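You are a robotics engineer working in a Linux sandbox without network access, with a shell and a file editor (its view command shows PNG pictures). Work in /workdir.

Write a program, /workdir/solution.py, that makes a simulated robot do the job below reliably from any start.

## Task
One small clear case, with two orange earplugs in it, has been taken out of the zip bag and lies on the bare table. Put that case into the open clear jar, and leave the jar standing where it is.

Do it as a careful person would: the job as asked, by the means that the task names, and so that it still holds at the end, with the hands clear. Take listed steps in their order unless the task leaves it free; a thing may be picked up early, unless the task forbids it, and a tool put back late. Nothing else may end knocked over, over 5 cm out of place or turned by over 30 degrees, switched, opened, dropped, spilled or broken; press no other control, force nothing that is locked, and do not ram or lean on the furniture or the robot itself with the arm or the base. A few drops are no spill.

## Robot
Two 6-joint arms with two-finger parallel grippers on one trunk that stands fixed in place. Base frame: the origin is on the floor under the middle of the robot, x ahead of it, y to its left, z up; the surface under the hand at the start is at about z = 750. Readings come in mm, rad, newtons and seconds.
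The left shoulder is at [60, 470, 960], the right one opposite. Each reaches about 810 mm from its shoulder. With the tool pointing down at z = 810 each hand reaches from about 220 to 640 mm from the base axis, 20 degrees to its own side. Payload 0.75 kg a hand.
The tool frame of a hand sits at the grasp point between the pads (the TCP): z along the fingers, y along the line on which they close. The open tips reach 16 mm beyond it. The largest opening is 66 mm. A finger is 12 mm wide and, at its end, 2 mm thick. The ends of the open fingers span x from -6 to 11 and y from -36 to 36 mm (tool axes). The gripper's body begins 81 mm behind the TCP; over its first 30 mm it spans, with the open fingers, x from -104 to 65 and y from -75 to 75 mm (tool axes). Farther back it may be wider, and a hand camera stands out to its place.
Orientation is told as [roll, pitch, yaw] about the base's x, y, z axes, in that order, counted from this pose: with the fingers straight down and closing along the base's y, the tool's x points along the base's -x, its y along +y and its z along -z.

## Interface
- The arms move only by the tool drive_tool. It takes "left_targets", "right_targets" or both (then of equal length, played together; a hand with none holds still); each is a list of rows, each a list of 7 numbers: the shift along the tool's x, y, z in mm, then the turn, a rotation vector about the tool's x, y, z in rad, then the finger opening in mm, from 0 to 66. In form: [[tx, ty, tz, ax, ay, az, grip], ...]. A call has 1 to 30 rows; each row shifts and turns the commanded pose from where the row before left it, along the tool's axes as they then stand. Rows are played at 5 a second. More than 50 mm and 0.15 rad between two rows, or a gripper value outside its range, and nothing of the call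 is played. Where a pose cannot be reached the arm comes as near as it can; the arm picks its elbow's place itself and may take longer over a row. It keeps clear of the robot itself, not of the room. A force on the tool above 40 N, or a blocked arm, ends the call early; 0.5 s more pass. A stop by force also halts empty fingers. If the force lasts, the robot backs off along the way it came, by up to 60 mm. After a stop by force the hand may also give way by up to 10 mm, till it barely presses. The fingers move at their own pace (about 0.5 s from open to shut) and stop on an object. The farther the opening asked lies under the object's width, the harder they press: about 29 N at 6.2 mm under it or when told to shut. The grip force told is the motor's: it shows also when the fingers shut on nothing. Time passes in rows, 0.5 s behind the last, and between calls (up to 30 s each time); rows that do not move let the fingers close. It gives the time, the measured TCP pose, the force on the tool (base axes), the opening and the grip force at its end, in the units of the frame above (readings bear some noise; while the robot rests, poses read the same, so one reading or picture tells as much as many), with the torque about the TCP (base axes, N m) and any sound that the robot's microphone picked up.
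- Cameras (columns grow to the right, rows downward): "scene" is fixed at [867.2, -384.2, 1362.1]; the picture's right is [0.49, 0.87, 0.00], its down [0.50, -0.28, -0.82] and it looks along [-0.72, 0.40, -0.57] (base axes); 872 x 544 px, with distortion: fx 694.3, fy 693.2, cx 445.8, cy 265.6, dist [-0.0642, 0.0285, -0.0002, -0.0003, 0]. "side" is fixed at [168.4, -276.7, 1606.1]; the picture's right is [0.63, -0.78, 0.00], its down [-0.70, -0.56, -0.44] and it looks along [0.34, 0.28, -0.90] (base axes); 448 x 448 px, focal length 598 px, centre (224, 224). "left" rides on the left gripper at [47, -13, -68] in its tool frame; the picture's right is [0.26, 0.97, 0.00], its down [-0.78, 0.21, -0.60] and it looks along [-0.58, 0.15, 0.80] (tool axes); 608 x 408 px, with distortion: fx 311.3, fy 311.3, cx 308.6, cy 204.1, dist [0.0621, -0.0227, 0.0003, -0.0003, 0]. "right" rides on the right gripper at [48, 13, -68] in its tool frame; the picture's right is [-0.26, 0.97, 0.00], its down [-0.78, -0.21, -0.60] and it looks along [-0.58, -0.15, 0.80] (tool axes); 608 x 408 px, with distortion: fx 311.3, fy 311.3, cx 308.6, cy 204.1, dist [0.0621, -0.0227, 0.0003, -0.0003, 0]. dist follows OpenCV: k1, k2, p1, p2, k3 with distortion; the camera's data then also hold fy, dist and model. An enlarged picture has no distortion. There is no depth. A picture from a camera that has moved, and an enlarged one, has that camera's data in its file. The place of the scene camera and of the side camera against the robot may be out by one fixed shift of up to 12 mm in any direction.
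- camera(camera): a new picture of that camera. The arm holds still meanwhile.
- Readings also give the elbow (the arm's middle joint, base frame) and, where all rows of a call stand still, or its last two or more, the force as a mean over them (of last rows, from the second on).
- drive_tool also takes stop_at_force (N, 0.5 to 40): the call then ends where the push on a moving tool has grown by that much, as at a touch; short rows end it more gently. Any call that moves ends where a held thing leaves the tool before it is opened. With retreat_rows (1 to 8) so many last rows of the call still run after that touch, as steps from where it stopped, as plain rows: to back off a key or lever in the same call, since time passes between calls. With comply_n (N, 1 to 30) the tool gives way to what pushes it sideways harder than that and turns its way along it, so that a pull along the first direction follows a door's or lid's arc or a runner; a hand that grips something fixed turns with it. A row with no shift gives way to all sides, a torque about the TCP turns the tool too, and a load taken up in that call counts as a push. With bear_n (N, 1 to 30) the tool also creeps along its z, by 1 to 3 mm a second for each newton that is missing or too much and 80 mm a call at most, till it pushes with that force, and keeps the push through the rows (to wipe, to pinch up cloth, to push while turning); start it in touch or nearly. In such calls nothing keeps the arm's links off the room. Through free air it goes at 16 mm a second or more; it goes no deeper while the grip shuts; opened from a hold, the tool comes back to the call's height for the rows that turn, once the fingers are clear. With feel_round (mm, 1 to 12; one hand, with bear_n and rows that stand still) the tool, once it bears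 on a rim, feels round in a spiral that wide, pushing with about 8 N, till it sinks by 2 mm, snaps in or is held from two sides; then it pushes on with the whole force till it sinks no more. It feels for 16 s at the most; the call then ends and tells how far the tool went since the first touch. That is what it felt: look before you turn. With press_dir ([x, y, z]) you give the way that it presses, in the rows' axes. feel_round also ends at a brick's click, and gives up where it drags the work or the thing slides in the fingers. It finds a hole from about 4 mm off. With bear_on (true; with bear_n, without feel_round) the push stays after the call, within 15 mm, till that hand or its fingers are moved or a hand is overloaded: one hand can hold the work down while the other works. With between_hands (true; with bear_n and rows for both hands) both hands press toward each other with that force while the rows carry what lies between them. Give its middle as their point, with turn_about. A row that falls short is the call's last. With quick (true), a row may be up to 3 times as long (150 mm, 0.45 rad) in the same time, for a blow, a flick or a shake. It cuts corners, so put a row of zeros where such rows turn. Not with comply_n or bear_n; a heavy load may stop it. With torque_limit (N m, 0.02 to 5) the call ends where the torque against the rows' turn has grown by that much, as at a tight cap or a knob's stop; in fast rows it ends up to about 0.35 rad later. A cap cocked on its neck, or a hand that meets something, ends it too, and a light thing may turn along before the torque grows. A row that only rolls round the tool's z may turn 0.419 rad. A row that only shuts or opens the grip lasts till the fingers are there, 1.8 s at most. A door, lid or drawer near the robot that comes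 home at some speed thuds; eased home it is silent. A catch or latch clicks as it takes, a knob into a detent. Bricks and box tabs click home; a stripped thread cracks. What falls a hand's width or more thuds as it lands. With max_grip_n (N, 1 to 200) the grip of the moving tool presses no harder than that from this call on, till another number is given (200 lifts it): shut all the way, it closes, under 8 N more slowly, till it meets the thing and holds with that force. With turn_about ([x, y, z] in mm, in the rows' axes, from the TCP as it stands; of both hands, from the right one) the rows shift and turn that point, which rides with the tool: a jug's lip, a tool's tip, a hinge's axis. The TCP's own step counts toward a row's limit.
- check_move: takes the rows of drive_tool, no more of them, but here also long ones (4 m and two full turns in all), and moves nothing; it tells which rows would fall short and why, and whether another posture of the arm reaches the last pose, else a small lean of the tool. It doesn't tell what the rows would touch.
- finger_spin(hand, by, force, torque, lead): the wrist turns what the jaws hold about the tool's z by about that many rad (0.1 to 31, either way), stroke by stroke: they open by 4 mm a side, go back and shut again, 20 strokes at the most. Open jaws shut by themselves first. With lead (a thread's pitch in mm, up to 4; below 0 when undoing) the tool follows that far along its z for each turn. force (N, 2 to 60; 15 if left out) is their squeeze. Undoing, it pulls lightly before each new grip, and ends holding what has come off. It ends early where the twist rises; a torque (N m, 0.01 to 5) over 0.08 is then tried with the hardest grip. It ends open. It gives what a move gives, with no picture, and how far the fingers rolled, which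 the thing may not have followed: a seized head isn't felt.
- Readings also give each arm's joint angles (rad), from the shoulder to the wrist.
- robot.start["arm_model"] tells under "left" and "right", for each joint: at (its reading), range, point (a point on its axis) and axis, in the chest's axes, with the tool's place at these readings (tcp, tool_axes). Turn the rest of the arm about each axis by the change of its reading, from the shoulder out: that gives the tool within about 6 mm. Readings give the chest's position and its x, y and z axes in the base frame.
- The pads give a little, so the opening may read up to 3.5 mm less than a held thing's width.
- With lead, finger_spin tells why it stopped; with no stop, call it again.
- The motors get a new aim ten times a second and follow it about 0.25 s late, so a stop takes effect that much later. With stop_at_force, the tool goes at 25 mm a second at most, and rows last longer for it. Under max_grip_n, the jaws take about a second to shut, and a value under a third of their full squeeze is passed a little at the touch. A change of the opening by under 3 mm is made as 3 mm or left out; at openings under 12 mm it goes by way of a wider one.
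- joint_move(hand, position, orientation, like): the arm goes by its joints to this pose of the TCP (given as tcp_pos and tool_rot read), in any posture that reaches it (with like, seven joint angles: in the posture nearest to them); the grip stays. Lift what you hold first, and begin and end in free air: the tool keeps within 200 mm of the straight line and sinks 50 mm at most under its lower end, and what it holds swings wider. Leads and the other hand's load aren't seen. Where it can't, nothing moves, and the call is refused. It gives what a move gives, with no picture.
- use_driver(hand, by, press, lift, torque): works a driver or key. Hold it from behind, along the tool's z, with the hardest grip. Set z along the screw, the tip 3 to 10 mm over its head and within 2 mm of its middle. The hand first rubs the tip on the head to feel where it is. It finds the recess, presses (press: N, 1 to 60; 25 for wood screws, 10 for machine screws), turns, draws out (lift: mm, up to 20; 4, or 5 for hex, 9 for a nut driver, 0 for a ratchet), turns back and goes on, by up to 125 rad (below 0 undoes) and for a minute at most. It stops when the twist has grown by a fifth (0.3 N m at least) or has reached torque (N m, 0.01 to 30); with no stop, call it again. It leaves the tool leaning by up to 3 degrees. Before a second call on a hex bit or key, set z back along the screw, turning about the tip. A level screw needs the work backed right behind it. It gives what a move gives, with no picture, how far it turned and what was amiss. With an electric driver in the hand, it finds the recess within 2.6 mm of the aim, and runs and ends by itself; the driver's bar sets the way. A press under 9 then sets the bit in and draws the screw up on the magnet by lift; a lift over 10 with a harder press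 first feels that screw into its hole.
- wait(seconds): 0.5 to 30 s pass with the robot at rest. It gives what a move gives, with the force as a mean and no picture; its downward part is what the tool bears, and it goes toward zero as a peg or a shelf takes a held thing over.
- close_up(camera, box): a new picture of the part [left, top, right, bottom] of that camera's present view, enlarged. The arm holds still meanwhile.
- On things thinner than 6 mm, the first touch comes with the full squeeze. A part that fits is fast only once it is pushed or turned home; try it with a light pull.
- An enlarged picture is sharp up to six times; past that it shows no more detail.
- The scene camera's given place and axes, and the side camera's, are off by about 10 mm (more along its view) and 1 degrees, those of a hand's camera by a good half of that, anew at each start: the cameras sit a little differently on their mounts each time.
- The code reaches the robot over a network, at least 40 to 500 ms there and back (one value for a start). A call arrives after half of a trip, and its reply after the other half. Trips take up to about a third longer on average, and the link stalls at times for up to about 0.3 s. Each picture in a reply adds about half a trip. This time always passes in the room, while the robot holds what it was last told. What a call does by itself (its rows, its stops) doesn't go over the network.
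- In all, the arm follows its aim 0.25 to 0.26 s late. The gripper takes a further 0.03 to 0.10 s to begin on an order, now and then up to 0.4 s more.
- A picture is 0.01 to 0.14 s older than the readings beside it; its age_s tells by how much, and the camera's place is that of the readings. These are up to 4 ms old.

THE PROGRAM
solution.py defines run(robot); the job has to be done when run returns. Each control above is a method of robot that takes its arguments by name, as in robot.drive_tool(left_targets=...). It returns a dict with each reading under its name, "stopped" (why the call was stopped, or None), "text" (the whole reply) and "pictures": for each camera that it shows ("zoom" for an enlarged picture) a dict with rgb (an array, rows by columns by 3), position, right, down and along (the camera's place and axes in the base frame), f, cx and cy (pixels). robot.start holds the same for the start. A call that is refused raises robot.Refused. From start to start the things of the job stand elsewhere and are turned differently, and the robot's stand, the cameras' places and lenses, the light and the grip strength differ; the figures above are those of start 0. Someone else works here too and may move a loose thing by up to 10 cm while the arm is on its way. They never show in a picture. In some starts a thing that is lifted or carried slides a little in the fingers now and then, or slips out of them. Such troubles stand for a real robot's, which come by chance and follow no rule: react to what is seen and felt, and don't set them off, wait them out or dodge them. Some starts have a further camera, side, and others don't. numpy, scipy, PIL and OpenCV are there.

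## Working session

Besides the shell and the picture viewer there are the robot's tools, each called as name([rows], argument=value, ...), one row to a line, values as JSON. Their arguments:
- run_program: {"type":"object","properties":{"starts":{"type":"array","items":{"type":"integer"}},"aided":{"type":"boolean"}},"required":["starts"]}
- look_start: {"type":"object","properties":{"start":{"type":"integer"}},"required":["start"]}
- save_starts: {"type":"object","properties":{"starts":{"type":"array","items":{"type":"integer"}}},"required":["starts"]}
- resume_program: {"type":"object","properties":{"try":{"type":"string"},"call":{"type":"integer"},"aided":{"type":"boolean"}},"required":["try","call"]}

Start 0 reads:
time: 0.0
left_tcp_pos: [346.0, 75.3, 1034.2]
left_tool_rot: [0.01, 0.009, -0.002]
left_ft_force: [-0.1, 0.4, -0.2]
left_wrist_torque: [0.04, 0.0, -0.03]
left_grip_width: 66.1
left_grasp_force: 0.1
left_joint angles: [0.942, 0.485, 0.0, 0.965, 0.002, 1.707, 0.941]
left_elbow: [173.2, 314.1, 1198.0]
right_tcp_pos: [401.8, -311.1, 1076.9]
right_tool_rot: [-0.007, 0.009, 0.002]
right_ft_force: [-0.4, 0.3, 0.8]
right_wrist_torque: [-0.02, 0.02, 0.02]
right_grip_width: 66.1
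right_grasp_force: 0.1
right_joint angles: [0.436, 0.068, 0.0, 1.431, -0.002, 1.653, 0.435]
right_elbow: [131.9, -436.0, 1255.0]
chest position: [0.0, -0.1, 960.1]
chest axes: [[1.0, 0.0, 0.0], [0.0, 1.0, 0.0], [0.0, 0.0, 1.0]]
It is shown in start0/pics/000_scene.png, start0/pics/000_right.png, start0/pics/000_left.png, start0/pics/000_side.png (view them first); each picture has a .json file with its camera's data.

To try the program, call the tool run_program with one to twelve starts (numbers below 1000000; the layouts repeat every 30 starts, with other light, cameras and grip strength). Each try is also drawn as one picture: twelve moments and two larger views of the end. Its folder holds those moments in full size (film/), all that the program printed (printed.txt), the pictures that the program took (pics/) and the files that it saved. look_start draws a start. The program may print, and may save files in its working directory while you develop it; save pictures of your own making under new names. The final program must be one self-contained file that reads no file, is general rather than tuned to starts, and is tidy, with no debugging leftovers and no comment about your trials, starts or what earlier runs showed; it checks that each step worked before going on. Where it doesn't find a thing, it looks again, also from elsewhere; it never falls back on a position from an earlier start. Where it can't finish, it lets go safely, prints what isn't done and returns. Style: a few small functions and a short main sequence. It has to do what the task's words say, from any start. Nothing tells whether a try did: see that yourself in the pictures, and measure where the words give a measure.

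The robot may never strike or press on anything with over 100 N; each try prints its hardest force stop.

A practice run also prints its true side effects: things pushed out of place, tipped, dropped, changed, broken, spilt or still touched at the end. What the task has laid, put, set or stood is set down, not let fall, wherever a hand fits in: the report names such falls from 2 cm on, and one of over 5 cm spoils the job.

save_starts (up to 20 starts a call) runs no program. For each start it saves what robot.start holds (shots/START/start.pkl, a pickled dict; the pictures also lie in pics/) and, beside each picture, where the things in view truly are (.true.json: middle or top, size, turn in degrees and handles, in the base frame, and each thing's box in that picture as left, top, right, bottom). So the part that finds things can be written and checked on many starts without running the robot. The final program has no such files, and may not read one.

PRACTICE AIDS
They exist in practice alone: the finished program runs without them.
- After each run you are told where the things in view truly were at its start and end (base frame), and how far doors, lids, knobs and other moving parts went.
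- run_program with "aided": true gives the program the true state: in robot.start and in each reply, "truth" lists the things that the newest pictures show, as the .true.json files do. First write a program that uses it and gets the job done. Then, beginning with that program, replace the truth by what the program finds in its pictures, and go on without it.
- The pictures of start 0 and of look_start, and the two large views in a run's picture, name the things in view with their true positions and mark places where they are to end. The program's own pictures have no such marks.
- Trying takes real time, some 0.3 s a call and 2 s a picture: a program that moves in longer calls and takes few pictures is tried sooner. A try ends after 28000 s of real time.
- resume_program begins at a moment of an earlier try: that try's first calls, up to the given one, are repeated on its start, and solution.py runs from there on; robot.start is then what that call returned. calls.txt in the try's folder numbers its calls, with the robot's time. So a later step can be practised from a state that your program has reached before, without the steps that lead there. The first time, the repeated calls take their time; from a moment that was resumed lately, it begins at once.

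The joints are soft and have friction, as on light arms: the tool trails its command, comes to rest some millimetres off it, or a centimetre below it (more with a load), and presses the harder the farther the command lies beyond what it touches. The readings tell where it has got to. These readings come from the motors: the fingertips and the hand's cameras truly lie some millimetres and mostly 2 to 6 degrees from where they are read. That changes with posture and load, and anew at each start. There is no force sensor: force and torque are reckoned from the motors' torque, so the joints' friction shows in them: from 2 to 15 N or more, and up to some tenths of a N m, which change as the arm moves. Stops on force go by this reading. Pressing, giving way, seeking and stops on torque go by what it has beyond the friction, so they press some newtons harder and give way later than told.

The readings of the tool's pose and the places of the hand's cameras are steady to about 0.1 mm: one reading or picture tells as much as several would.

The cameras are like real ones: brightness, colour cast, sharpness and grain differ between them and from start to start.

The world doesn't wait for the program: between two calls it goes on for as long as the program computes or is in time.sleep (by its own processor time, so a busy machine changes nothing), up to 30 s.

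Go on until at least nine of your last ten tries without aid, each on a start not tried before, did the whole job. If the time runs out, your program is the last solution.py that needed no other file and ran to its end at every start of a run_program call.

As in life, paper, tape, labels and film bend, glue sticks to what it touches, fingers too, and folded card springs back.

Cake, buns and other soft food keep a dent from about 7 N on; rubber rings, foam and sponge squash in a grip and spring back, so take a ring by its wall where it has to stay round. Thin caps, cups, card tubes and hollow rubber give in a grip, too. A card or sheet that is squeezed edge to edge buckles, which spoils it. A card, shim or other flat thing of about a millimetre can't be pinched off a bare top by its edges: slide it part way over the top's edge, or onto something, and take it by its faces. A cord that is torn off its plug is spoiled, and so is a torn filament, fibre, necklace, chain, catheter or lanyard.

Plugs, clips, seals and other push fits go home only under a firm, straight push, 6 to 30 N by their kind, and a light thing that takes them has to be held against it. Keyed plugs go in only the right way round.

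```bash
cd /workdir; ls -laR . | head -50; for f in start0/pics/*.json; do echo $f; cat $f; echo; done; nproc; python3 -c "import cv2, scipy, numpy; print(cv2.__version__, scipy.__version__, numpy.__version__)"
```

```text
.:
total 16
drwxr-xr-x  4 agent agent 4096 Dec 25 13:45 .
drwxr-xr-x 22 root  root  4096 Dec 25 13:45 ..
drwxr-xr-x  2 agent agent 4096 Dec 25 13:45 pics
drwxr-xr-x  3 agent agent 4096 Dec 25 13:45 start0

./pics:
total 8
drwxr-xr-x 2 agent agent 4096 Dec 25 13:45 .
drwxr-xr-x 4 agent agent 4096 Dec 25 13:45 ..

./start0:
total 12
drwxr-xr-x 3 agent agent 4096 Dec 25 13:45 .
drwxr-xr-x 4 agent agent 4096 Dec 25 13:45 ..
drwxr-xr-x 2 agent agent 4096 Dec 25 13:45 pics

./start0/pics:
total 1408
drwxr-xr-x 2 agent agent   4096 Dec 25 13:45 .
drwxr-xr-x 3 agent agent   4096 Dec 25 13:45 ..
-rw-r--r-- 1 agent agent    273 Jan  1  1970 000_left.json
-rw-r--r-- 1 agent agent 278290 Jan  1  1970 000_left.png
-rw-r--r-- 1 agent agent    275 Jan  1  1970 000_right.json
-rw-r--r-- 1 agent agent 352655 Jan  1  1970 000_right.png
-rw-r--r-- 1 agent agent    274 Jan  1  1970 000_scene.json
-rw-r--r-- 1 agent agent 479661 Jan  1  1970 000_scene.png
-rw-r--r-- 1 agent agent    196 Jan  1  1970 000_side.json
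-rw-r--r-- 1 agent agent 297809 Jan  1  1970 000_side.png
start0/pics/000_left.json
{"position": [299.2, 62.6, 1102.1], "right": [-0.2544, 0.967, 0.0135], "down": [0.7827, 0.1977, 0.5901], "along": [0.5679, 0.1606, -0.8072], "f": 311.3, "cx": 308.6, "cy": 204.1, "fy": 311.3, "dist": [0.0621, -0.0227, 0.0003, -0.0003, 0], "model": "radial", "age_s": 0.035}
start0/pics/000_right.json
{"position": [354.0, -297.5, 1145.7], "right": [0.2537, 0.9672, -0.009], "down": [0.782, -0.1997, 0.5904], "along": [0.5692, -0.1568, -0.8071], "f": 311.3, "cx": 308.6, "cy": 204.1, "fy": 311.3, "dist": [0.0621, -0.0227, 0.0003, -0.0003, 0], "model": "radial", "age_s": 0.03}
start0/pics/000_scene.json
{"position": [867.2, -384.2, 1362.1], "right": [0.4875, 0.8731, 0.0], "down": [0.4966, -0.2773, -0.8225], "along": [-0.7181, 0.401, -0.5688], "f": 694.3, "cx": 445.8, "cy": 265.6, "fy": 693.2, "dist": [-0.0642, 0.0285, -0.0002, -0.0003, 0], "model": "radial", "age_s": 0.05}
start0/pics/000_side.json
{"position": [168.4, -276.7, 1606.1], "right": [0.6271, -0.779, 0.0], "down": [-0.6989, -0.5627, -0.4415], "along": [0.3439, 0.2768, -0.8973], "f": 598.4, "cx": 224.0, "cy": 224.0, "age_s": 0.077}
2
4.12.0 1.16.1 2.3.5
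```

View /workdir/start0/pics/000_scene.png

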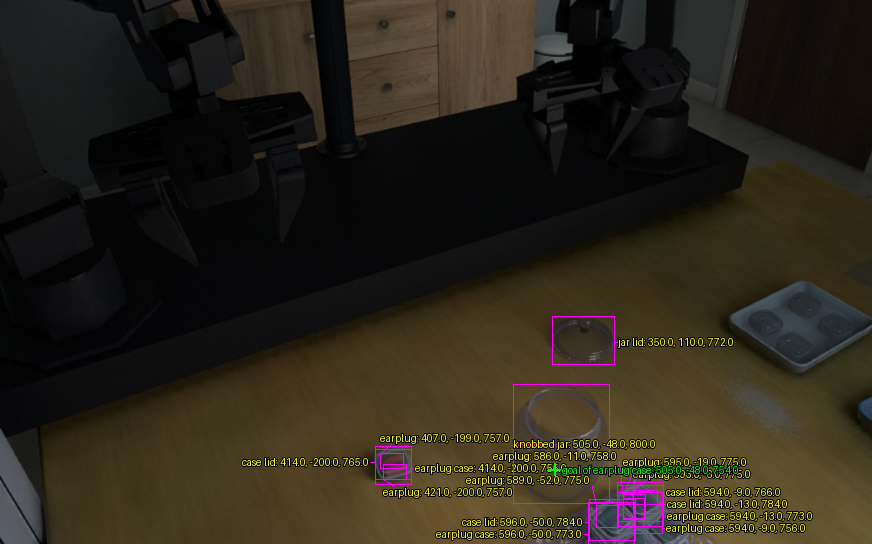

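View /workdir/start0/pics/000_right.png

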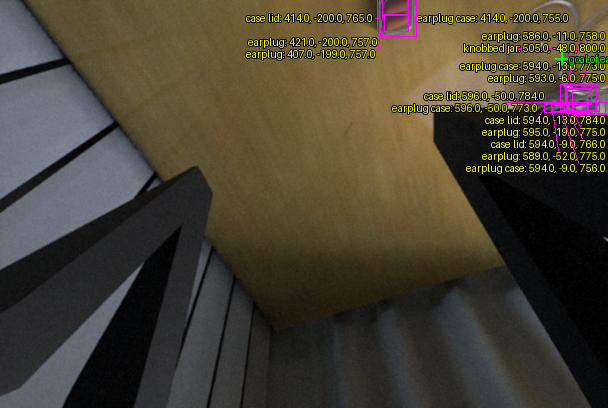

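View /workdir/start0/pics/000_left.png

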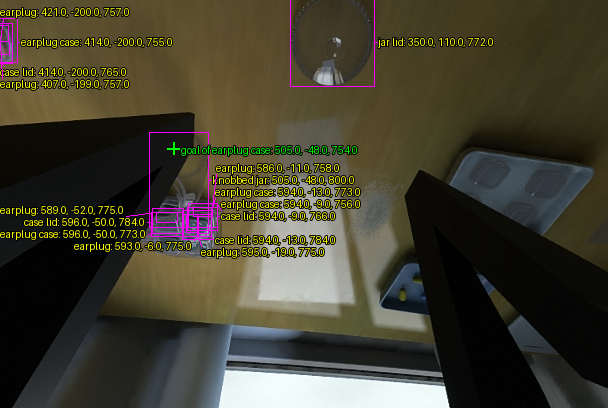

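View /workdir/start0/pics/000_side.png

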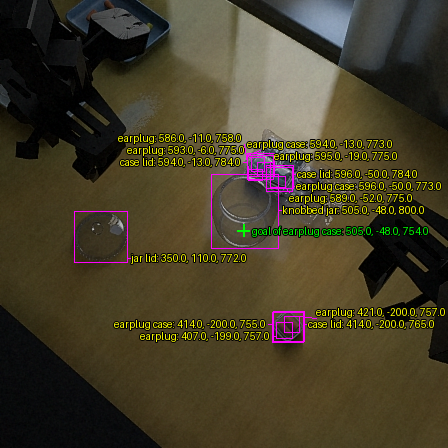

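save_starts(starts=[0,1,2,3,4,5,6,7,8,9,10,11,12,13,14,15,16,17,18,19])

```text
shots/0: start.pkl, pics/000_scene.true.json, pics/000_right.true.json, pics/000_left.true.json, pics/000_side.true.json
shots/1: start.pkl, pics/000_scene.true.json, pics/000_right.true.json, pics/000_left.true.json, pics/000_side.true.json
shots/2: start.pkl, pics/000_scene.true.json, pics/000_right.true.json, pics/000_left.true.json, pics/000_side.true.json
shots/3: start.pkl, pics/000_scene.true.json, pics/000_right.true.json, pics/000_left.true.json, pics/000_side.true.json
shots/4: start.pkl, pics/000_scene.true.json, pics/000_right.true.json, pics/000_left.true.json, pics/000_side.true.json
shots/5: start.pkl, pics/000_scene.true.json, pics/000_right.true.json, pics/000_left.true.json, pics/000_side.true.json
shots/6: start.pkl, pics/000_scene.true.json, pics/000_right.true.json, pics/000_left.true.json, pics/000_side.true.json
shots/7: start.pkl, pics/000_scene.true.json, pics/000_right.true.json, pics/000_left.true.json, pics/000_side.true.json
shots/8: start.pkl, pics/000_scene.true.json, pics/000_right.true.json, pics/000_left.true.json, pics/000_side.true.json
shots/9: start.pkl, pics/000_scene.true.json, pics/000_right.true.json, pics/000_left.true.json, pics/000_side.true.json
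shots/10: start.pkl, pics/000_scene.true.json, pics/000_right.true.json, pics/000_left.true.json, pics/000_side.true.json
shots/11: start.pkl, pics/000_scene.true.json, pics/000_right.true.json, pics/000_left.true.json, pics/000_side.true.json
shots/12: start.pkl, pics/000_scene.true.json, pics/000_right.true.json, pics/000_left.true.json, pics/000_side.true.json
shots/13: start.pkl, pics/000_scene.true.json, pics/000_right.true.json, pics/000_left.true.json, pics/000_side.true.json
shots/14: start.pkl, pics/000_scene.true.json, pics/000_right.true.json, pics/000_left.true.json, pics/000_side.true.json
shots/15: start.pkl, pics/000_scene.true.json, pics/000_right.true.json, pics/000_left.true.json, pics/000_side.true.json
shots/16: start.pkl, pics/000_scene.true.json, pics/000_right.true.json, pics/000_left.true.json, pics/000_side.true.json
shots/17: start.pkl, pics/000_scene.true.json, pics/000_right.true.json, pics/000_left.true.json, pics/000_side.true.json
shots/18: start.pkl, pics/000_scene.true.json, pics/000_right.true.json, pics/000_left.true.json, pics/000_side.true.json
shots/19: start.pkl, pics/000_scene.true.json, pics/000_right.true.json, pics/000_left.true.json, pics/000_side.true.json
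```

```bash
cd /workdir; ls shots/0 shots/0/pics; cat shots/0/pics/000_side.true.json; echo; python3 -c "
import pickle
s=pickle.load(open('shots/0/start.pkl','rb'))
for k,v in s.items():
    if k=='pictures':
        for c,p in v.items(): print(c,{a:(b if a!='rgb' else b.shape) for a,b in p.items()})
    else: print(k,':',v)
"
```

```text
shots/0:
pics
start.pkl

shots/0/pics:
000_left.json
000_left.png
000_left.true.json
000_right.json
000_right.png
000_right.true.json
000_scene.json
000_scene.png
000_scene.true.json
000_side.json
000_side.png
000_side.true.json
{"time_s": 0.0, "things": [{"name": "earplug case", "centre": [414.0, -200.0, 755.0], "size": [35.0, 35.0, 10.0], "yaw": 169.0, "tilt": 0, "foot_top_z": [750.0, 760.0], "box": [272, 312, 303, 342]}, {"name": "knobbed jar", "centre": [505.0, -48.0, 800.0], "size": [99.0, 99.0, 100.0], "yaw": -160.0, "tilt": 0, "foot_top_z": [750.0, 850.0], "box": [211, 174, 278, 248]}, {"name": "jar lid", "centre": [350.0, 110.0, 772.0], "size": [79.0, 79.0, 44.0], "yaw": 180.0, "tilt": 0, "foot_top_z": [750.0, 794.0], "box": [74, 211, 127, 262]}, {"name": "case lid", "centre": [414.0, -200.0, 765.0], "handles": [[418.0, -182.0, 762.0]], "moves": "turns", "axis": [0.98, -0.19, 0.0], "pivot": [411.0, -218.0, 760.0], "now": -0.0, "shut_open": [0.0, 170.0], "box": [273, 311, 304, 341]}, {"name": "earplug", "centre": [421.0, -200.0, 757.0], "size": [24.0, 11.0, 11.0], "yaw": 82.0, "tilt": 1, "foot_top_z": [752.0, 763.0], "box": [284, 316, 299, 332]}, {"name": "earplug", "centre": [407.0, -199.0, 757.0], "size": [24.0, 11.0, 11.0], "yaw": -98.0, "tilt": 1, "foot_top_z": [752.0, 763.0], "box": [276, 322, 292, 338]}, {"name": "case lid", "centre": [594.0, -13.0, 784.0], "handles": [[576.0, -13.0, 780.0]], "moves": "turns", "axis": [-0.01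, 1.0, 0.0], "pivot": [612.0, -13.0, 779.0], "now": -0.0, "shut_open": [0.0, 170.0], "box": [247, 153, 274, 176]}, {"name": "earplug", "centre": [593.0, -6.0, 775.0], "size": [24.0, 11.0, 11.0], "yaw": -177.0, "tilt": 1, "foot_top_z": [770.0, 781.0], "box": [251, 157, 264, 171]}, {"name": "earplug", "centre": [595.0, -19.0, 775.0], "size": [24.0, 11.0, 11.0], "yaw": 3.0, "tilt": 1, "foot_top_z": [770.0, 781.0], "box": [257, 162, 270, 176]}, {"name": "earplug case", "centre": [594.0, -13.0, 773.0], "size": [35.0, 35.0, 10.0], "yaw": -90.0, "tilt": 0, "foot_top_z": [768.0, 779.0], "box": [247, 155, 273, 179]}, {"name": "case lid", "centre": [594.0, -9.0, 766.0], "handles": [[592.0, 9.0, 762.0]], "moves": "turns", "axis": [0.99, 0.11, 0.0], "pivot": [596.0, -27.0, 761.0], "now": -0.0, "shut_open": [0.0, 170.0]}, {"name": "case lid", "centre": [596.0, -50.0, 784.0], "handles": [[593.0, -32.0, 780.0]], "moves": "turns", "axis": [0.99, 0.13, 0.0], "pivot": [598.0, -68.0, 778.0], "now": -0.0, "shut_open": [0.0, 170.0], "box": [266, 165, 293, 188]}, {"name": "earplug", "centre": [586.0, -11.0, 758.0], "size": [24.0, 11.0, 11.0], "yaw": -81.0, "tilt": 1, "foot_top_z": [752.0, 763.0], "box": [248, 169, 262, 180]}, {"name": "earplug", "centre": [589.0, -52.0, 775.0], "size": [24.0, 11.0, 11.0], "yaw": -79.0, "tilt": 1, "foot_top_z": [769.0, 781.0], "box": [270, 176, 285, 187]}, {"name": "earplug case", "centre": [596.0, -50.0, 773.0], "size": [35.0, 35.0, 10.0], "yaw": -172.0, "tilt": 0, "foot_top_z": [768.0, 779.0], "box": [266, 167, 292, 191]}, {"name": "earplug case", "centre": [594.0, -9.0, 756.0], "size": [35.0, 35.0, 10.0], "yaw": -174.0, "tilt": 0, "foot_top_z": [750.0, 761.0]}]}
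stopped : None
text : time: 0.0
left_tcp_pos: [346.0, 75.3, 1034.2]
left_tool_rot: [0.01, 0.009, -0.002]
left_ft_force: [-0.1, 0.4, -0.2]
left_wrist_torque: [0.04, 0.0, -0.03]
left_grip_width: 66.1
left_grasp_force: 0.1
left_joint angles: [0.942, 0.485, 0.0, 0.965, 0.002, 1.707, 0.941]
left_elbow: [173.2, 314.1, 1198.0]
right_tcp_pos: [401.8, -311.1, 1076.9]
right_tool_rot: [-0.007, 0.009, 0.002]
right_ft_force: [-0.4, 0.3, 0.8]
right_wrist_torque: [-0.02, 0.02, 0.02]
right_grip_width: 66.1
right_grasp_force: 0.1
right_joint angles: [0.436, 0.068, 0.0, 1.431, -0.002, 1.653, 0.435]
right_elbow: [131.9, -436.0, 1255.0]
chest position: [0.0, -0.1, 960.1]
chest axes: [[1.0, 0.0, 0.0], [0.0, 1.0, 0.0], [0.0, 0.0, 1.0]]
time : 0.0
left_tcp_pos : [346.0, 75.3, 1034.2]
left_tool_rot : [0.01, 0.009, -0.002]
left_ft_force : [-0.1, 0.4, -0.2]
left_wrist_torque : [0.04, 0.0, -0.03]
left_grip_width : 66.1
left_grasp_force : 0.1
left_joint angles : [0.942, 0.485, 0.0, 0.965, 0.002, 1.707, 0.941]
left_elbow : [173.2, 314.1, 1198.0]
right_tcp_pos : [401.8, -311.1, 1076.9]
right_tool_rot : [-0.007, 0.009, 0.002]
right_ft_force : [-0.4, 0.3, 0.8]
right_wrist_torque : [-0.02, 0.02, 0.02]
right_grip_width : 66.1
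right_grasp_force : 0.1
right_joint angles : [0.436, 0.068, 0.0, 1.431, -0.002, 1.653, 0.435]
right_elbow : [131.9, -436.0, 1255.0]
chest position : [0.0, -0.1, 960.1]
chest axes : [[1.0, 0.0, 0.0], [0.0, 1.0, 0.0], [0.0, 0.0, 1.0]]
scene {'position': array([ 867.2, -384.2, 1362.1]), 'right': array([0.4875, 0.8731, 0.    ]), 'down': array([ 0.4966, -0.2773, -0.8225]), 'along': array([-0.7181,  0.401 , -0.5688]), 'f': 694.3, 'cx': 445.8, 'cy': 265.6, 'fy': 693.2, 'dist': array([-0.0642,  0.0285, -0.0002, -0.0003,  0.    ]), 'model': 'radial', 'age_s': 0.05, 'rgb': (544, 872, 3)}
right {'position': array([ 354. , -297.5, 1145.7]), 'right': array([ 0.2537,  0.9672, -0.009 ]), 'down': array([ 0.782 , -0.1997,  0.5904]), 'along': array([ 0.5692, -0.1568, -0.8071]), 'f': 311.3, 'cx': 308.6, 'cy': 204.1, 'fy': 311.3, 'dist': array([ 0.0621, -0.0227,  0.0003, -0.0003,  0.    ]), 'model': 'radial', 'age_s': 0.03, 'rgb': (408, 608, 3)}
left {'position': array([ 299.2,   62.6, 1102.1]), 'right': array([-0.2544,  0.967 ,  0.0135]), 'down': array([0.7827, 0.1977, 0.5901]), 'along': array([ 0.5679,  0.1606, -0.8072]), 'f': 311.3, 'cx': 308.6, 'cy': 204.1, 'fy': 311.3, 'dist': array([ 0.0621, -0.0227,  0.0003, -0.0003,  0.    ]), 'model': 'radial', 'age_s': 0.035, 'rgb': (408, 608, 3)}
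side {'position': array([ 168.4, -276.7, 1606.1]), 'right': array([ 0.6271, -0.779 ,  0.    ]), 'down': array([-0.6989, -0.5627, -0.4415]), 'along': array([ 0.3439,  0.2768, -0.8973]), 'f': 598.4, 'cx': 224.0, 'cy': 224.0, 'age_s': 0.077, 'rgb': (448, 448, 3)}
arm_model : {'left': {'at': [0.94318, 0.48485, 0.0, 0.96464, 0.00227, 1.70658, 0.94091], 'range': [[-3.05433, 3.05433], [-1.81514, 1.22173], [0.0, 0.0], [0.03491, 3.10669], [-3.05433, 3.05433], [-1.8326, 2.19911], [-3.05433, 3.05433]], 'point': [[60.0, 470.0, -48.0], [60.0, 470.0, 0.0], [60.0, 470.0, 0.0], [173.0, 314.2, 237.7], [289.6, 153.5, 261.9], [347.9, 73.1, 274.0], [346.8, 74.2, 169.3]], 'axis': [[0.0, 0.0, -1.0], [0.8094, 0.5872, 0.0], [0.0, 0.0, 0.0], [0.8094, 0.5872, 0.0], [-0.5829, 0.8035, -0.121], [0.8096, 0.587, -0.0022], [0.0103, -0.0105, 0.9999]], 'slides': [False, False, False, False, False, False, False], 'tcp': [345.9, 75.2, 74.3], 'tool_axes': [[-1.0, 0.0018, 0.0095], [0.0019, 0.9999, 0.0105], [-0.0095, 0.0105, -0.9999]]}, 'right': {'at': [0.43703, 0.06842, 0.0, 1.43082, -0.00244, 1.65352, 0.43406], 'range': [[-3.05433, 3.05433], [-1.81514, 1.22173], [0.0, 0.0], [0.03491, 3.10669], [-3.05433, 3.05433], [-1.8326, 2.19911], [-3.05433, 3.05433]], 'point': [[60.0, -470.0, -48.1], [60.0, -470.0, 0.0], [60.0, -470.0, 0.0], [132.4, -436.2, 295.2], [313.2, -351.8, 309.5], [403.5, -309.6, 316.7], [402.6, -310.3, 211.9]], 'axis': [[0.0, 0.0, 1.0], [-0.4232, 0.906, 0.0], [0.0, 0.0, 0.0], [-0.4232, 0.906, 0.0], [0.9037, 0.4221, 0.0714], [-0.423, 0.9061, -0.0025], [-0.0091, -0.007, -0.9999]], 'slides': [False, False, False, False, False, False, False], 'tcp': [401.8, -311.0, 116.9], 'tool_axes': [[-1.0, -0.0019, 0.0083], [-0.002, 1.0, -0.007], [-0.0083, -0.007, -0.9999]]}}
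```

save_starts(starts=[20,21,22,23,24,25,26,27,28,29,30,31,32,33,34,35,36,37,38,39])

```text
shots/20: start.pkl, pics/000_scene.true.json, pics/000_right.true.json, pics/000_left.true.json, pics/000_side.true.json
shots/21: start.pkl, pics/000_scene.true.json, pics/000_right.true.json, pics/000_left.true.json, pics/000_side.true.json
shots/22: start.pkl, pics/000_scene.true.json, pics/000_right.true.json, pics/000_left.true.json, pics/000_side.true.json
shots/23: start.pkl, pics/000_scene.true.json, pics/000_right.true.json, pics/000_left.true.json, pics/000_side.true.json
shots/24: start.pkl, pics/000_scene.true.json, pics/000_right.true.json, pics/000_left.true.json, pics/000_side.true.json
shots/25: start.pkl, pics/000_scene.true.json, pics/000_right.true.json, pics/000_left.true.json, pics/000_side.true.json
shots/26: start.pkl, pics/000_scene.true.json, pics/000_right.true.json, pics/000_left.true.json, pics/000_side.true.json
shots/27: start.pkl, pics/000_scene.true.json, pics/000_right.true.json, pics/000_left.true.json, pics/000_side.true.json
shots/28: start.pkl, pics/000_scene.true.json, pics/000_right.true.json, pics/000_left.true.json, pics/000_side.true.json
shots/29: start.pkl, pics/000_scene.true.json, pics/000_right.true.json, pics/000_left.true.json, pics/000_side.true.json
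shots/30: start.pkl, pics/000_scene.true.json, pics/000_right.true.json, pics/000_left.true.json, pics/000_side.true.json
shots/31: start.pkl, pics/000_scene.true.json, pics/000_right.true.json, pics/000_left.true.json, pics/000_side.true.json
shots/32: start.pkl, pics/000_scene.true.json, pics/000_right.true.json, pics/000_left.true.json, pics/000_side.true.json
shots/33: start.pkl, pics/000_scene.true.json, pics/000_right.true.json, pics/000_left.true.json, pics/000_side.true.json
shots/34: start.pkl, pics/000_scene.true.json, pics/000_right.true.json, pics/000_left.true.json, pics/000_side.true.json
shots/35: start.pkl, pics/000_scene.true.json, pics/000_right.true.json, pics/000_left.true.json, pics/000_side.true.json
shots/36: start.pkl, pics/000_scene.true.json, pics/000_right.true.json, pics/000_left.true.json, pics/000_side.true.json
shots/37: start.pkl, pics/000_scene.true.json, pics/000_right.true.json, pics/000_left.true.json, pics/000_side.true.json
shots/38: start.pkl, pics/000_scene.true.json, pics/000_right.true.json, pics/000_left.true.json, pics/000_side.true.json
shots/39: start.pkl, pics/000_scene.true.json, pics/000_right.true.json, pics/000_left.true.json, pics/000_side.true.json
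```

```bash
cd /workdir; mkdir -p dev; cat > dev/common.py <<'E'
import pickle, json, glob, os, numpy as np, cv2
def load(i):
    s=pickle.load(open(f'/workdir/shots/{i}/start.pkl','rb'))
    things=[]
    for f in sorted(glob.glob(f'/workdir/shots/{i}/pics/*.true.json')):
        for t in json.load(open(f))['things']:
            if not any(u['name']==t['name'] and u['centre']==t['centre'] for u in things): things.append(t)
    return s,things
E
cd dev; python3 -c "
from common import *
for i in range(40):
    s,th=load(i)
    print(i,list(s['pictures']),s['left_tcp_pos'],s['right_tcp_pos'], s['pictures']['scene']['position'], s['chest position'])
    for t in th:
        if t['name'] not in('earplug','case lid'): print('    ',t['name'],t['centre'],t.get('size'),t.get('yaw'),t.get('tilt'))
"
```

```text
0 ['scene', 'right', 'left', 'side'] [346.0, 75.3, 1034.2] [401.8, -311.1, 1076.9] [ 867.2 -384.2 1362.1] [0.0, -0.1, 960.1]
     earplug case [414.0, -200.0, 755.0] [35.0, 35.0, 10.0] 169.0 0
     knobbed jar [505.0, -48.0, 800.0] [99.0, 99.0, 100.0] -160.0 0
     jar lid [350.0, 110.0, 772.0] [79.0, 79.0, 44.0] 180.0 0
     earplug case [594.0, -13.0, 773.0] [35.0, 35.0, 10.0] -90.0 0
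     earplug case [596.0, -50.0, 773.0] [35.0, 35.0, 10.0] -172.0 0
     earplug case [594.0, -9.0, 756.0] [35.0, 35.0, 10.0] -174.0 0
1 ['scene', 'right', 'left', 'side'] [353.0, 33.8, 1034.3] [338.7, -352.3, 1061.9] [ -73.8 -417.3 1446.2] [0.0, 0.1, 960.1]
     earplug case [421.0, -247.0, 755.0] [35.0, 35.0, 10.0] -156.0 0
     knobbed jar [505.0, -48.0, 800.0] [99.0, 99.0, 100.0] -160.0 0
     jar lid [350.0, 110.0, 772.0] [79.0, 79.0, 44.0] 180.0 0
     earplug case [594.0, -13.0, 773.0] [35.0, 35.0, 10.0] -90.0 0
     earplug case [596.0, -50.0, 773.0] [35.0, 35.0, 10.0] -172.0 0
2 ['scene', 'right', 'left', 'side'] [351.5, 46.6, 1033.7] [282.6, -214.0, 1133.3] [ 748.3  681.9 1529. ] [-0.0, 0.3, 960.0]
     earplug case [402.0, -210.0, 755.0] [35.0, 35.0, 10.0] -133.0 0
     knobbed jar [505.0, -48.0, 800.0] [99.0, 99.0, 100.0] -160.0 0
     jar lid [350.0, 110.0, 772.0] [79.0, 79.0, 44.0] 180.0 0
     earplug case [594.0, -13.0, 773.0] [35.0, 35.0, 10.0] -90.0 0
     earplug case [596.0, -50.0, 773.0] [35.0, 35.0, 10.0] -172.0 0
3 ['scene', 'right', 'left', 'side'] [351.4, 43.7, 1033.5] [319.1, -271.0, 1138.2] [ 802.8 -354.5 1488.1] [-0.0, -0.0, 960.0]
     earplug case [459.0, -280.0, 755.0] [35.0, 35.0, 10.0] -18.0 0
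     knobbed jar [505.0, -98.0, 800.0] [99.0, 99.0, 100.0] -160.0 0
     jar lid [350.0, 60.0, 772.0] [79.0, 79.0, 44.0] 180.0 0
     earplug case [594.0, -63.0, 773.0] [35.0, 35.0, 10.0] -90.0 0
     spare case [453.0, 292.0, 759.0] [35.0, 35.0, 10.0] -96.0 0
     earplug case [594.0, -60.0, 756.0] [35.0, 35.0, 10.0] -174.0 0
4 ['scene', 'right', 'left', 'side'] [288.2, 35.5, 1077.4] [308.1, -283.0, 1147.7] [ 889.6 -154.9 1476.8] [0.0, 0.0, 960.0]
     earplug case [450.0, -207.0, 755.0] [35.0, 35.0, 10.0] 147.0 0
     knobbed jar [555.0, -48.0, 800.0] [99.0, 99.0, 100.0] -160.0 0
     jar lid [400.0, 110.0, 772.0] [79.0, 79.0, 44.0] 180.0 0
5 ['scene', 'right', 'left', 'side'] [350.5, 53.3, 1034.1] [389.2, -308.0, 1057.5] [ 695.6  125.6 1504.7] [-0.1, -0.0, 960.2]
     earplug case [461.0, -208.0, 755.0] [35.0, 35.0, 10.0] -70.0 0
     knobbed jar [505.0, -98.0, 800.0] [99.0, 99.0, 100.0] -160.0 0
     jar lid [350.0, 60.0, 772.0] [79.0, 79.0, 44.0] 180.0 0
     spare case [453.0, 292.0, 759.0] [35.0, 35.0, 10.0] -96.0 0
     earplug case [594.0, -63.0, 773.0] [35.0, 35.0, 10.0] -90.0 0
6 ['scene', 'right', 'left', 'side'] [290.0, 4.6, 1033.9] [354.7, -270.3, 1036.3] [ 886.3  108.  1365.7] [-0.1, 0.0, 959.9]
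     earplug case [385.0, -249.0, 755.0] [35.0, 35.0, 10.0] 34.0 0
     knobbed jar [505.0, -48.0, 800.0] [99.0, 99.0, 100.0] -160.0 0
     jar lid [350.0, 110.0, 772.0] [79.0, 79.0, 44.0] 180.0 0
     earplug case [594.0, -13.0, 773.0] [35.0, 35.0, 10.0] -90.0 0
     earplug case [596.0, -50.0, 773.0] [35.0, 35.0, 10.0] -172.0 0
7 ['scene', 'right', 'left', 'side'] [290.0, -1.0, 1033.4] [428.2, -414.8, 1094.7] [ 834.3   87.  1462. ] [0.0, -0.1, 960.1]
     earplug case [426.0, -251.0, 755.0] [35.0, 35.0, 10.0] 68.0 0
     knobbed jar [505.0, -48.0, 800.0] [99.0, 99.0, 100.0] -160.0 0
     jar lid [350.0, 110.0, 772.0] [79.0, 79.0, 44.0] 180.0 0
     earplug case [594.0, -13.0, 773.0] [35.0, 35.0, 10.0] -90.0 0
     earplug case [596.0, -50.0, 773.0] [35.0, 35.0, 10.0] -172.0 0
8 ['scene', 'right', 'left', 'side'] [289.3, 22.6, 1076.8] [273.6, -225.0, 1140.1] [ 748.3  278.3 1384.5] [-0.3, -0.1, 960.1]
     earplug case [456.0, -276.0, 755.0] [35.0, 35.0, 10.0] 167.0 0
     knobbed jar [505.0, -98.0, 800.0] [99.0, 99.0, 100.0] -160.0 0
     jar lid [350.0, 60.0, 772.0] [79.0, 79.0, 44.0] 180.0 0
     earplug case [594.0, -63.0, 773.0] [35.0, 35.0, 10.0] -90.0 0
     earplug case [596.0, -100.0, 773.0] [35.0, 35.0, 10.0] -172.0 0
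9 ['scene', 'right', 'left', 'side'] [342.8, 89.4, 1034.5] [321.0, -149.4, 1056.7] [ 778.6   66.9 1495.2] [-0.1, -0.2, 960.0]
     earplug case [405.0, -71.0, 755.0] [35.0, 35.0, 10.0] -164.0 0
     knobbed jar [505.0, -48.0, 800.0] [99.0, 99.0, 100.0] -160.0 0
     jar lid [350.0, 110.0, 772.0] [79.0, 79.0, 44.0] 180.0 0
     earplug case [594.0, -13.0, 773.0] [35.0, 35.0, 10.0] -90.0 0
     earplug case [594.0, -9.0, 756.0] [35.0, 35.0, 10.0] -174.0 0
10 ['scene', 'right', 'left', 'side'] [353.4, 24.6, 1033.5] [317.8, -272.1, 1115.5] [ 925.5  298.7 1748.4] [0.0, -0.0, 960.0]
     earplug case [483.0, -236.0, 755.0] [35.0, 35.0, 10.0] -81.0 0
     knobbed jar [505.0, -98.0, 800.0] [99.0, 99.0, 100.0] -160.0 0
     jar lid [350.0, 60.0, 772.0] [79.0, 79.0, 44.0] 180.0 0
     earplug case [594.0, -63.0, 773.0] [35.0, 35.0, 10.0] -90.0 0
     earplug case [594.0, -60.0, 756.0] [35.0, 35.0, 10.0] -174.0 0
     earplug case [596.0, -100.0, 773.0] [35.0, 35.0, 10.0] -172.0 0
11 ['scene', 'right', 'left', 'side'] [341.7, 94.2, 1034.5] [381.7, -243.5, 1065.1] [ 756.  -402.5 1414. ] [0.1, 0.2, 960.0]
     earplug case [374.0, -79.0, 755.0] [35.0, 35.0, 10.0] 108.0 0
     knobbed jar [505.0, -48.0, 800.0] [99.0, 99.0, 100.0] -160.0 0
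     jar lid [350.0, 110.0, 772.0] [79.0, 79.0, 44.0] 180.0 0
     earplug case [594.0, -13.0, 773.0] [35.0, 35.0, 10.0] -90.0 0
     spare case [453.0, 342.0, 759.0] [35.0, 35.0, 10.0] -96.0 0
12 ['scene', 'right', 'left', 'side'] [347.3, 71.7, 1034.4] [308.6, -174.2, 1067.3] [ 791.6 -269.5 1443.7] [0.1, -0.2, 960.0]
     earplug case [392.0, -74.0, 755.0] [35.0, 35.0, 10.0] -133.0 0
     knobbed jar [505.0, -48.0, 800.0] [99.0, 99.0, 100.0] -160.0 0
     jar lid [350.0, 110.0, 772.0] [79.0, 79.0, 44.0] 180.0 0
     earplug case [594.0, -13.0, 773.0] [35.0, 35.0, 10.0] -90.0 0
     earplug case [594.0, -9.0, 756.0] [35.0, 35.0, 10.0] -174.0 0
     earplug case [596.0, -50.0, 773.0] [35.0, 35.0, 10.0] -172.0 0
13 ['scene', 'right', 'left', 'side'] [350.3, 50.2, 1033.7] [404.5, -430.0, 1086.5] [ 871.8 -389.4 1416.7] [0.1, 0.1, 960.0]
     earplug case [389.0, -194.0, 755.0] [35.0, 35.0, 10.0] 19.0 0
     knobbed jar [505.0, -98.0, 800.0] [99.0, 99.0, 100.0] -160.0 0
     jar lid [350.0, 60.0, 772.0] [79.0, 79.0, 44.0] 180.0 0
     earplug case [594.0, -63.0, 773.0] [35.0, 35.0, 10.0] -90.0 0
     spare case [453.0, 292.0, 759.0] [35.0, 35.0, 10.0] -96.0 0
14 ['scene', 'right', 'left', 'side'] [346.8, 72.9, 1035.1] [362.0, -209.3, 1035.6] [ 787.1  -86.7 1497.1] [0.0, 0.1, 960.0]
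     earplug case [379.0, -105.0, 755.0] [35.0, 35.0, 10.0] -12.0 0
     knobbed jar [505.0, -48.0, 800.0] [99.0, 99.0, 100.0] -160.0 0
     jar lid [350.0, 110.0, 772.0] [79.0, 79.0, 44.0] 180.0 0
     earplug case [594.0, -13.0, 773.0] [35.0, 35.0, 10.0] -90.0 0
     earplug case [596.0, -50.0, 773.0] [35.0, 35.0, 10.0] -172.0 0
     earplug case [594.0, -10.0, 756.0] [35.0, 35.0, 10.0] -174.0 0
15 ['scene', 'right', 'left', 'side'] [279.6, 79.1, 1072.4] [296.1, -194.6, 1128.0] [ 808.9 -371.3 1419. ] [0.1, 0.1, 959.9]
     earplug case [428.0, -104.0, 755.0] [35.0, 35.0, 10.0] 17.0 0
     knobbed jar [555.0, -48.0, 800.0] [99.0, 99.0, 100.0] -160.0 0
     jar lid [400.0, 110.0, 772.0] [79.0, 79.0, 44.0] 180.0 0
16 ['scene', 'right', 'left', 'side'] [352.0, 40.8, 1033.3] [377.2, -383.4, 1081.0] [ 912.1  -37.5 1344.6] [0.2, 0.1, 960.0]
     earplug case [393.0, -125.0, 755.0] [35.0, 35.0, 10.0] -38.0 0
     knobbed jar [505.0, -148.0, 800.0] [99.0, 99.0, 100.0] -160.0 0
     jar lid [350.0, 10.0, 772.0] [79.0, 79.0, 44.0] 180.0 0
     spare case [453.0, 242.0, 759.0] [35.0, 35.0, 10.0] -96.0 0
     spare case [505.0, 235.0, 759.0] [35.0, 35.0, 10.0] -87.0 0
     sorting tray [480.0, 280.0, 761.0] [170.0, 120.0, 22.0] -88.0 0
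     earplug case [594.0, -113.0, 773.0] [35.0, 35.0, 10.0] -90.0 0
17 ['scene', 'right', 'left', 'side'] [289.4, 14.4, 1033.9] [308.5, -283.3, 1153.6] [ 710.1 -321.  1523.1] [0.1, 0.0, 960.2]
     earplug case [404.0, -195.0, 755.0] [35.0, 35.0, 10.0] 60.0 0
     knobbed jar [505.0, -98.0, 800.0] [99.0, 99.0, 100.0] -160.0 0
     jar lid [350.0, 60.0, 772.0] [79.0, 79.0, 44.0] 180.0 0
     earplug case [594.0, -63.0, 773.0] [35.0, 35.0, 10.0] -90.0 0
     earplug case [596.0, -100.0, 773.0] [35.0, 35.0, 10.0] -172.0 0
18 ['scene', 'right', 'left', 'side'] [351.5, 43.3, 1034.1] [284.7, -211.1, 1141.5] [ 777.   274.2 1384. ] [0.1, -0.2, 960.1]
     earplug case [458.0, -232.0, 755.0] [35.0, 35.0, 10.0] -125.0 0
     knobbed jar [505.0, -48.0, 800.0] [99.0, 99.0, 100.0] -160.0 0
     jar lid [350.0, 110.0, 772.0] [79.0, 79.0, 44.0] 180.0 0
     earplug case [594.0, -13.0, 773.0] [35.0, 35.0, 10.0] -90.0 0
     earplug case [596.0, -50.0, 773.0] [35.0, 35.0, 10.0] -172.0 0
     earplug case [594.0, -10.0, 756.0] [35.0, 35.0, 10.0] -174.0 0
19 ['scene', 'right', 'left', 'side'] [279.1, 79.4, 1055.3] [414.9, -349.6, 1081.4] [ 961.8 -315.9 1473.4] [-0.0, 0.0, 960.1]
     earplug case [530.0, -188.0, 755.0] [35.0, 35.0, 10.0] -14.0 0
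     knobbed jar [605.0, -48.0, 800.0] [99.0, 99.0, 100.0] -160.0 0
     jar lid [450.0, 110.0, 772.0] [79.0, 79.0, 44.0] 180.0 0
20 ['scene', 'right', 'left', 'side'] [350.9, 47.5, 1033.4] [357.7, -315.8, 1129.5] [ 717.4  275.5 1418.6] [0.1, -0.0, 959.9]
     earplug case [383.0, -188.0, 755.0] [35.0, 35.0, 10.0] 61.0 0
     knobbed jar [505.0, -48.0, 800.0] [99.0, 99.0, 100.0] -160.0 0
     jar lid [350.0, 110.0, 772.0] [79.0, 79.0, 44.0] 180.0 0
     earplug case [594.0, -13.0, 773.0] [35.0, 35.0, 10.0] -90.0 0
     earplug case [596.0, -50.0, 773.0] [35.0, 35.0, 10.0] -172.0 0
21 ['scene', 'right', 'left', 'side'] [343.0, 90.3, 1034.9] [354.5, -292.1, 1068.0] [ 759.  -211.6 1516.6] [0.0, 0.1, 959.7]
     earplug case [434.0, -174.0, 755.0] [35.0, 35.0, 10.0] -27.0 0
     knobbed jar [505.0, -48.0, 800.0] [99.0, 99.0, 100.0] -160.0 0
     jar lid [350.0, 110.0, 772.0] [79.0, 79.0, 44.0] 180.0 0
     earplug case [594.0, -13.0, 773.0] [35.0, 35.0, 10.0] -90.0 0
     earplug case [594.0, -9.0, 756.0] [35.0, 35.0, 10.0] -174.0 0
22 ['scene', 'right', 'left', 'side'] [290.3, -8.1, 1033.9] [397.5, -349.5, 1098.2] [-346.1 -502.5 1619.7] [-0.0, -0.0, 959.9]
     earplug case [437.0, -252.0, 755.0] [35.0, 35.0, 10.0] -119.0 0
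     knobbed jar [505.0, -98.0, 800.0] [99.0, 99.0, 100.0] -160.0 0
     jar lid [350.0, 60.0, 772.0] [79.0, 79.0, 44.0] 180.0 0
     earplug case [594.0, -63.0, 773.0] [35.0, 35.0, 10.0] -90.0 0
     earplug case [596.0, -100.0, 773.0] [35.0, 35.0, 10.0] -172.0 0
23 ['scene', 'right', 'left', 'side'] [286.8, 43.2, 1068.9] [305.2, -286.5, 1120.3] [1000.   525.8 1484.4] [0.0, -0.0, 959.9]
     earplug case [416.0, -200.0, 755.0] [35.0, 35.0, 10.0] 83.0 0
     knobbed jar [505.0, -48.0, 800.0] [99.0, 99.0, 100.0] -160.0 0
     jar lid [350.0, 110.0, 772.0] [79.0, 79.0, 44.0] 180.0 0
     earplug case [594.0, -13.0, 773.0] [35.0, 35.0, 10.0] -90.0 0
     earplug case [596.0, -50.0, 773.0] [35.0, 35.0, 10.0] -172.0 0
24 ['scene', 'right', 'left', 'side'] [332.2, 121.9, 1035.1] [262.1, -124.0, 1073.3] [ 866.2 -310.4 1311.5] [0.0, -0.1, 959.9]
     earplug case [402.0, -36.0, 755.0] [35.0, 35.0, 10.0] -149.0 0
     knobbed jar [505.0, -48.0, 800.0] [99.0, 99.0, 100.0] -160.0 0
     jar lid [350.0, 110.0, 772.0] [79.0, 79.0, 44.0] 180.0 0
     spare case [453.0, 342.0, 759.0] [35.0, 35.0, 10.0] -96.0 0
     spare case [505.0, 335.0, 759.0] [35.0, 35.0, 10.0] -87.0 0
     earplug case [594.0, -13.0, 773.0] [35.0, 35.0, 10.0] -90.0 0
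25 ['scene', 'right', 'left', 'side'] [290.0, 11.7, 1034.1] [414.3, -361.7, 1073.9] [ 690.3 -429.3 1525.8] [-0.1, -0.1, 960.0]
     earplug case [429.0, -233.0, 755.0] [35.0, 35.0, 10.0] 39.0 0
     knobbed jar [505.0, -98.0, 800.0] [99.0, 99.0, 100.0] -160.0 0
     jar lid [350.0, 60.0, 772.0] [79.0, 79.0, 44.0] 180.0 0
     earplug case [594.0, -63.0, 773.0] [35.0, 35.0, 10.0] -90.0 0
     earplug case [596.0, -100.0, 773.0] [35.0, 35.0, 10.0] -172.0 0
     earplug case [594.0, -59.0, 756.0] [35.0, 35.0, 10.0] -174.0 0
26 ['scene', 'right', 'left', 'side'] [352.5, 35.4, 1033.5] [330.9, -256.6, 1121.8] [ 789.1 -243.2 1507.6] [0.1, 0.0, 960.1]
     earplug case [493.0, -158.0, 755.0] [35.0, 35.0, 10.0] -20.0 0
     knobbed jar [505.0, -48.0, 800.0] [99.0, 99.0, 100.0] -160.0 0
     jar lid [350.0, 110.0, 772.0] [79.0, 79.0, 44.0] 180.0 0
     earplug case [594.0, -13.0, 773.0] [35.0, 35.0, 10.0] -90.0 0
     earplug case [596.0, -50.0, 773.0] [35.0, 35.0, 10.0] -172.0 0
27 ['scene', 'right', 'left', 'side'] [290.0, -10.6, 1033.9] [336.3, -344.9, 1073.3] [ 803.7   98.9 1410.7] [-0.0, 0.1, 960.1]
     earplug case [373.0, -314.0, 755.0] [35.0, 35.0, 10.0] 16.0 0
     knobbed jar [505.0, -148.0, 800.0] [99.0, 99.0, 100.0] -160.0 0
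     jar lid [350.0, 10.0, 772.0] [79.0, 79.0, 44.0] 180.0 0
     spare case [453.0, 242.0, 759.0] [35.0, 35.0, 10.0] -96.0 0
     earplug case [594.0, -113.0, 773.0] [35.0, 35.0, 10.0] -90.0 0
28 ['scene', 'right', 'left', 'side'] [290.4, 11.9, 1034.3] [275.9, -222.1, 1134.8] [ 847.2 -260.3 1470.3] [-0.1, -0.1, 960.0]
     earplug case [426.0, -232.0, 755.0] [35.0, 35.0, 10.0] -100.0 0
     knobbed jar [555.0, -98.0, 800.0] [99.0, 99.0, 100.0] -160.0 0
     jar lid [400.0, 60.0, 772.0] [79.0, 79.0, 44.0] 180.0 0
     spare case [503.0, 292.0, 759.0] [35.0, 35.0, 10.0] -96.0 0
     earplug case [644.0, -63.0, 773.0] [35.0, 35.0, 10.0] -90.0 0
29 ['scene', 'right', 'left', 'side'] [280.9, 73.0, 1077.8] [292.7, -199.6, 1107.0] [1003.9  -91.5 1405.2] [0.1, 0.1, 960.0]
     earplug case [537.0, -151.0, 755.0] [35.0, 35.0, 10.0] 124.0 0
     knobbed jar [605.0, -48.0, 800.0] [99.0, 99.0, 100.0] -160.0 0
     jar lid [450.0, 110.0, 772.0] [79.0, 79.0, 44.0] 180.0 0
30 ['scene', 'right', 'left', 'side'] [344.5, 81.7, 1034.3] [326.5, -262.3, 1113.6] [ 946.9   54.8 1294.1] [0.0, 0.1, 960.0]
     earplug case [414.0, -200.0, 755.0] [35.0, 35.0, 10.0] 169.0 0
     knobbed jar [505.0, -48.0, 800.0] [99.0, 99.0, 100.0] -160.0 0
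     jar lid [350.0, 110.0, 772.0] [79.0, 79.0, 44.0] 180.0 0
     earplug case [594.0, -13.0, 773.0] [35.0, 35.0, 10.0] -90.0 0
     earplug case [594.0, -10.0, 756.0] [35.0, 35.0, 10.0] -174.0 0
31 ['scene', 'right', 'left', 'side'] [350.3, 53.1, 1034.6] [395.5, -385.8, 1080.6] [ 851.6 -371.9 1452.3] [0.1, -0.0, 960.3]
     earplug case [421.0, -247.0, 755.0] [35.0, 35.0, 10.0] -156.0 0
     knobbed jar [505.0, -48.0, 800.0] [99.0, 99.0, 100.0] -160.0 0
     jar lid [350.0, 110.0, 772.0] [79.0, 79.0, 44.0] 180.0 0
     earplug case [594.0, -13.0, 773.0] [35.0, 35.0, 10.0] -90.0 0
     earplug case [596.0, -50.0, 773.0] [35.0, 35.0, 10.0] -172.0 0
32 ['scene', 'right', 'left', 'side'] [351.6, 45.2, 1033.3] [367.2, -299.4, 1095.3] [ 667.2  190.6 1510.6] [-0.0, 0.1, 960.1]
     earplug case [402.0, -210.0, 755.0] [35.0, 35.0, 10.0] -133.0 0
     knobbed jar [505.0, -48.0, 800.0] [99.0, 99.0, 100.0] -160.0 0
     jar lid [350.0, 110.0, 772.0] [79.0, 79.0, 44.0] 180.0 0
     earplug case [594.0, -13.0, 773.0] [35.0, 35.0, 10.0] -90.0 0
     earplug case [596.0, -50.0, 773.0] [35.0, 35.0, 10.0] -172.0 0
33 ['scene', 'right', 'left', 'side'] [289.7, -7.9, 1033.0] [296.5, -337.5, 1086.6] [ 762.6  132.6 1461.7] [0.2, 0.0, 960.0]
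     earplug case [459.0, -280.0, 755.0] [35.0, 35.0, 10.0] -18.0 0
     knobbed jar [505.0, -98.0, 800.0] [99.0, 99.0, 100.0] -160.0 0
     jar lid [350.0, 60.0, 772.0] [79.0, 79.0, 44.0] 180.0 0
     earplug case [594.0, -63.0, 773.0] [35.0, 35.0, 10.0] -90.0 0
     earplug case [596.0, -100.0, 773.0] [35.0, 35.0, 10.0] -172.0 0
34 ['scene', 'right', 'left', 'side'] [342.9, 88.9, 1034.2] [336.0, -249.0, 1111.3] [ 874.5 -340.9 1395.8] [0.0, -0.1, 960.1]
     earplug case [450.0, -207.0, 755.0] [35.0, 35.0, 10.0] 147.0 0
     knobbed jar [555.0, -48.0, 800.0] [99.0, 99.0, 100.0] -160.0 0
     jar lid [400.0, 110.0, 772.0] [79.0, 79.0, 44.0] 180.0 0
     spare case [503.0, 342.0, 759.0] [35.0, 35.0, 10.0] -96.0 0
     earplug case [644.0, -13.0, 773.0] [35.0, 35.0, 10.0] -90.0 0
35 ['scene', 'right', 'left', 'side'] [289.9, 8.2, 1033.8] [292.5, -299.8, 1145.5] [ 783.3 -390.4 1471.3] [-0.1, -0.1, 960.0]
     earplug case [461.0, -208.0, 755.0] [35.0, 35.0, 10.0] -70.0 0
     knobbed jar [505.0, -98.0, 800.0] [99.0, 99.0, 100.0] -160.0 0
     jar lid [350.0, 60.0, 772.0] [79.0, 79.0, 44.0] 180.0 0
     earplug case [594.0, -63.0, 773.0] [35.0, 35.0, 10.0] -90.0 0
     earplug case [596.0, -100.0, 773.0] [35.0, 35.0, 10.0] -172.0 0
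36 ['scene', 'right', 'left', 'side'] [352.4, 39.6, 1033.6] [374.8, -295.0, 1067.5] [ 776.   202.2 1427. ] [-0.1, 0.0, 960.0]
     earplug case [385.0, -249.0, 755.0] [35.0, 35.0, 10.0] 34.0 0
     knobbed jar [505.0, -48.0, 800.0] [99.0, 99.0, 100.0] -160.0 0
     jar lid [350.0, 110.0, 772.0] [79.0, 79.0, 44.0] 180.0 0
     earplug case [594.0, -13.0, 773.0] [35.0, 35.0, 10.0] -90.0 0
     earplug case [596.0, -50.0, 773.0] [35.0, 35.0, 10.0] -172.0 0
37 ['scene', 'right', 'left', 'side'] [289.5, 15.2, 1033.8] [372.4, -283.6, 1069.5] [ 770.4  304.3 1333.1] [0.2, 0.1, 959.9]
     earplug case [426.0, -251.0, 755.0] [35.0, 35.0, 10.0] 68.0 0
     knobbed jar [505.0, -48.0, 800.0] [99.0, 99.0, 100.0] -160.0 0
     jar lid [350.0, 110.0, 772.0] [79.0, 79.0, 44.0] 180.0 0
     earplug case [594.0, -13.0, 773.0] [35.0, 35.0, 10.0] -90.0 0
     earplug case [596.0, -50.0, 773.0] [35.0, 35.0, 10.0] -172.0 0
38 ['scene', 'right', 'left', 'side'] [290.0, -6.5, 1033.8] [316.0, -274.5, 1128.3] [ 622.1  177.1 1516.7] [-0.1, -0.0, 959.9]
     earplug case [456.0, -276.0, 755.0] [35.0, 35.0, 10.0] 167.0 0
     knobbed jar [505.0, -98.0, 800.0] [99.0, 99.0, 100.0] -160.0 0
     jar lid [350.0, 60.0, 772.0] [79.0, 79.0, 44.0] 180.0 0
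     earplug case [594.0, -63.0, 773.0] [35.0, 35.0, 10.0] -90.0 0
     earplug case [596.0, -100.0, 773.0] [35.0, 35.0, 10.0] -172.0 0
39 ['scene', 'right', 'left', 'side'] [335.4, 114.7, 1034.8] [318.8, -155.2, 1036.0] [ 874.8   44.3 1409.7] [-0.1, -0.0, 959.9]
     earplug case [405.0, -71.0, 755.0] [35.0, 35.0, 10.0] -164.0 0
     knobbed jar [505.0, -48.0, 800.0] [99.0, 99.0, 100.0] -160.0 0
     jar lid [350.0, 110.0, 772.0] [79.0, 79.0, 44.0] 180.0 0
     spare case [453.0, 342.0, 759.0] [35.0, 35.0, 10.0] -96.0 0
     earplug case [594.0, -13.0, 773.0] [35.0, 35.0, 10.0] -90.0 0
```

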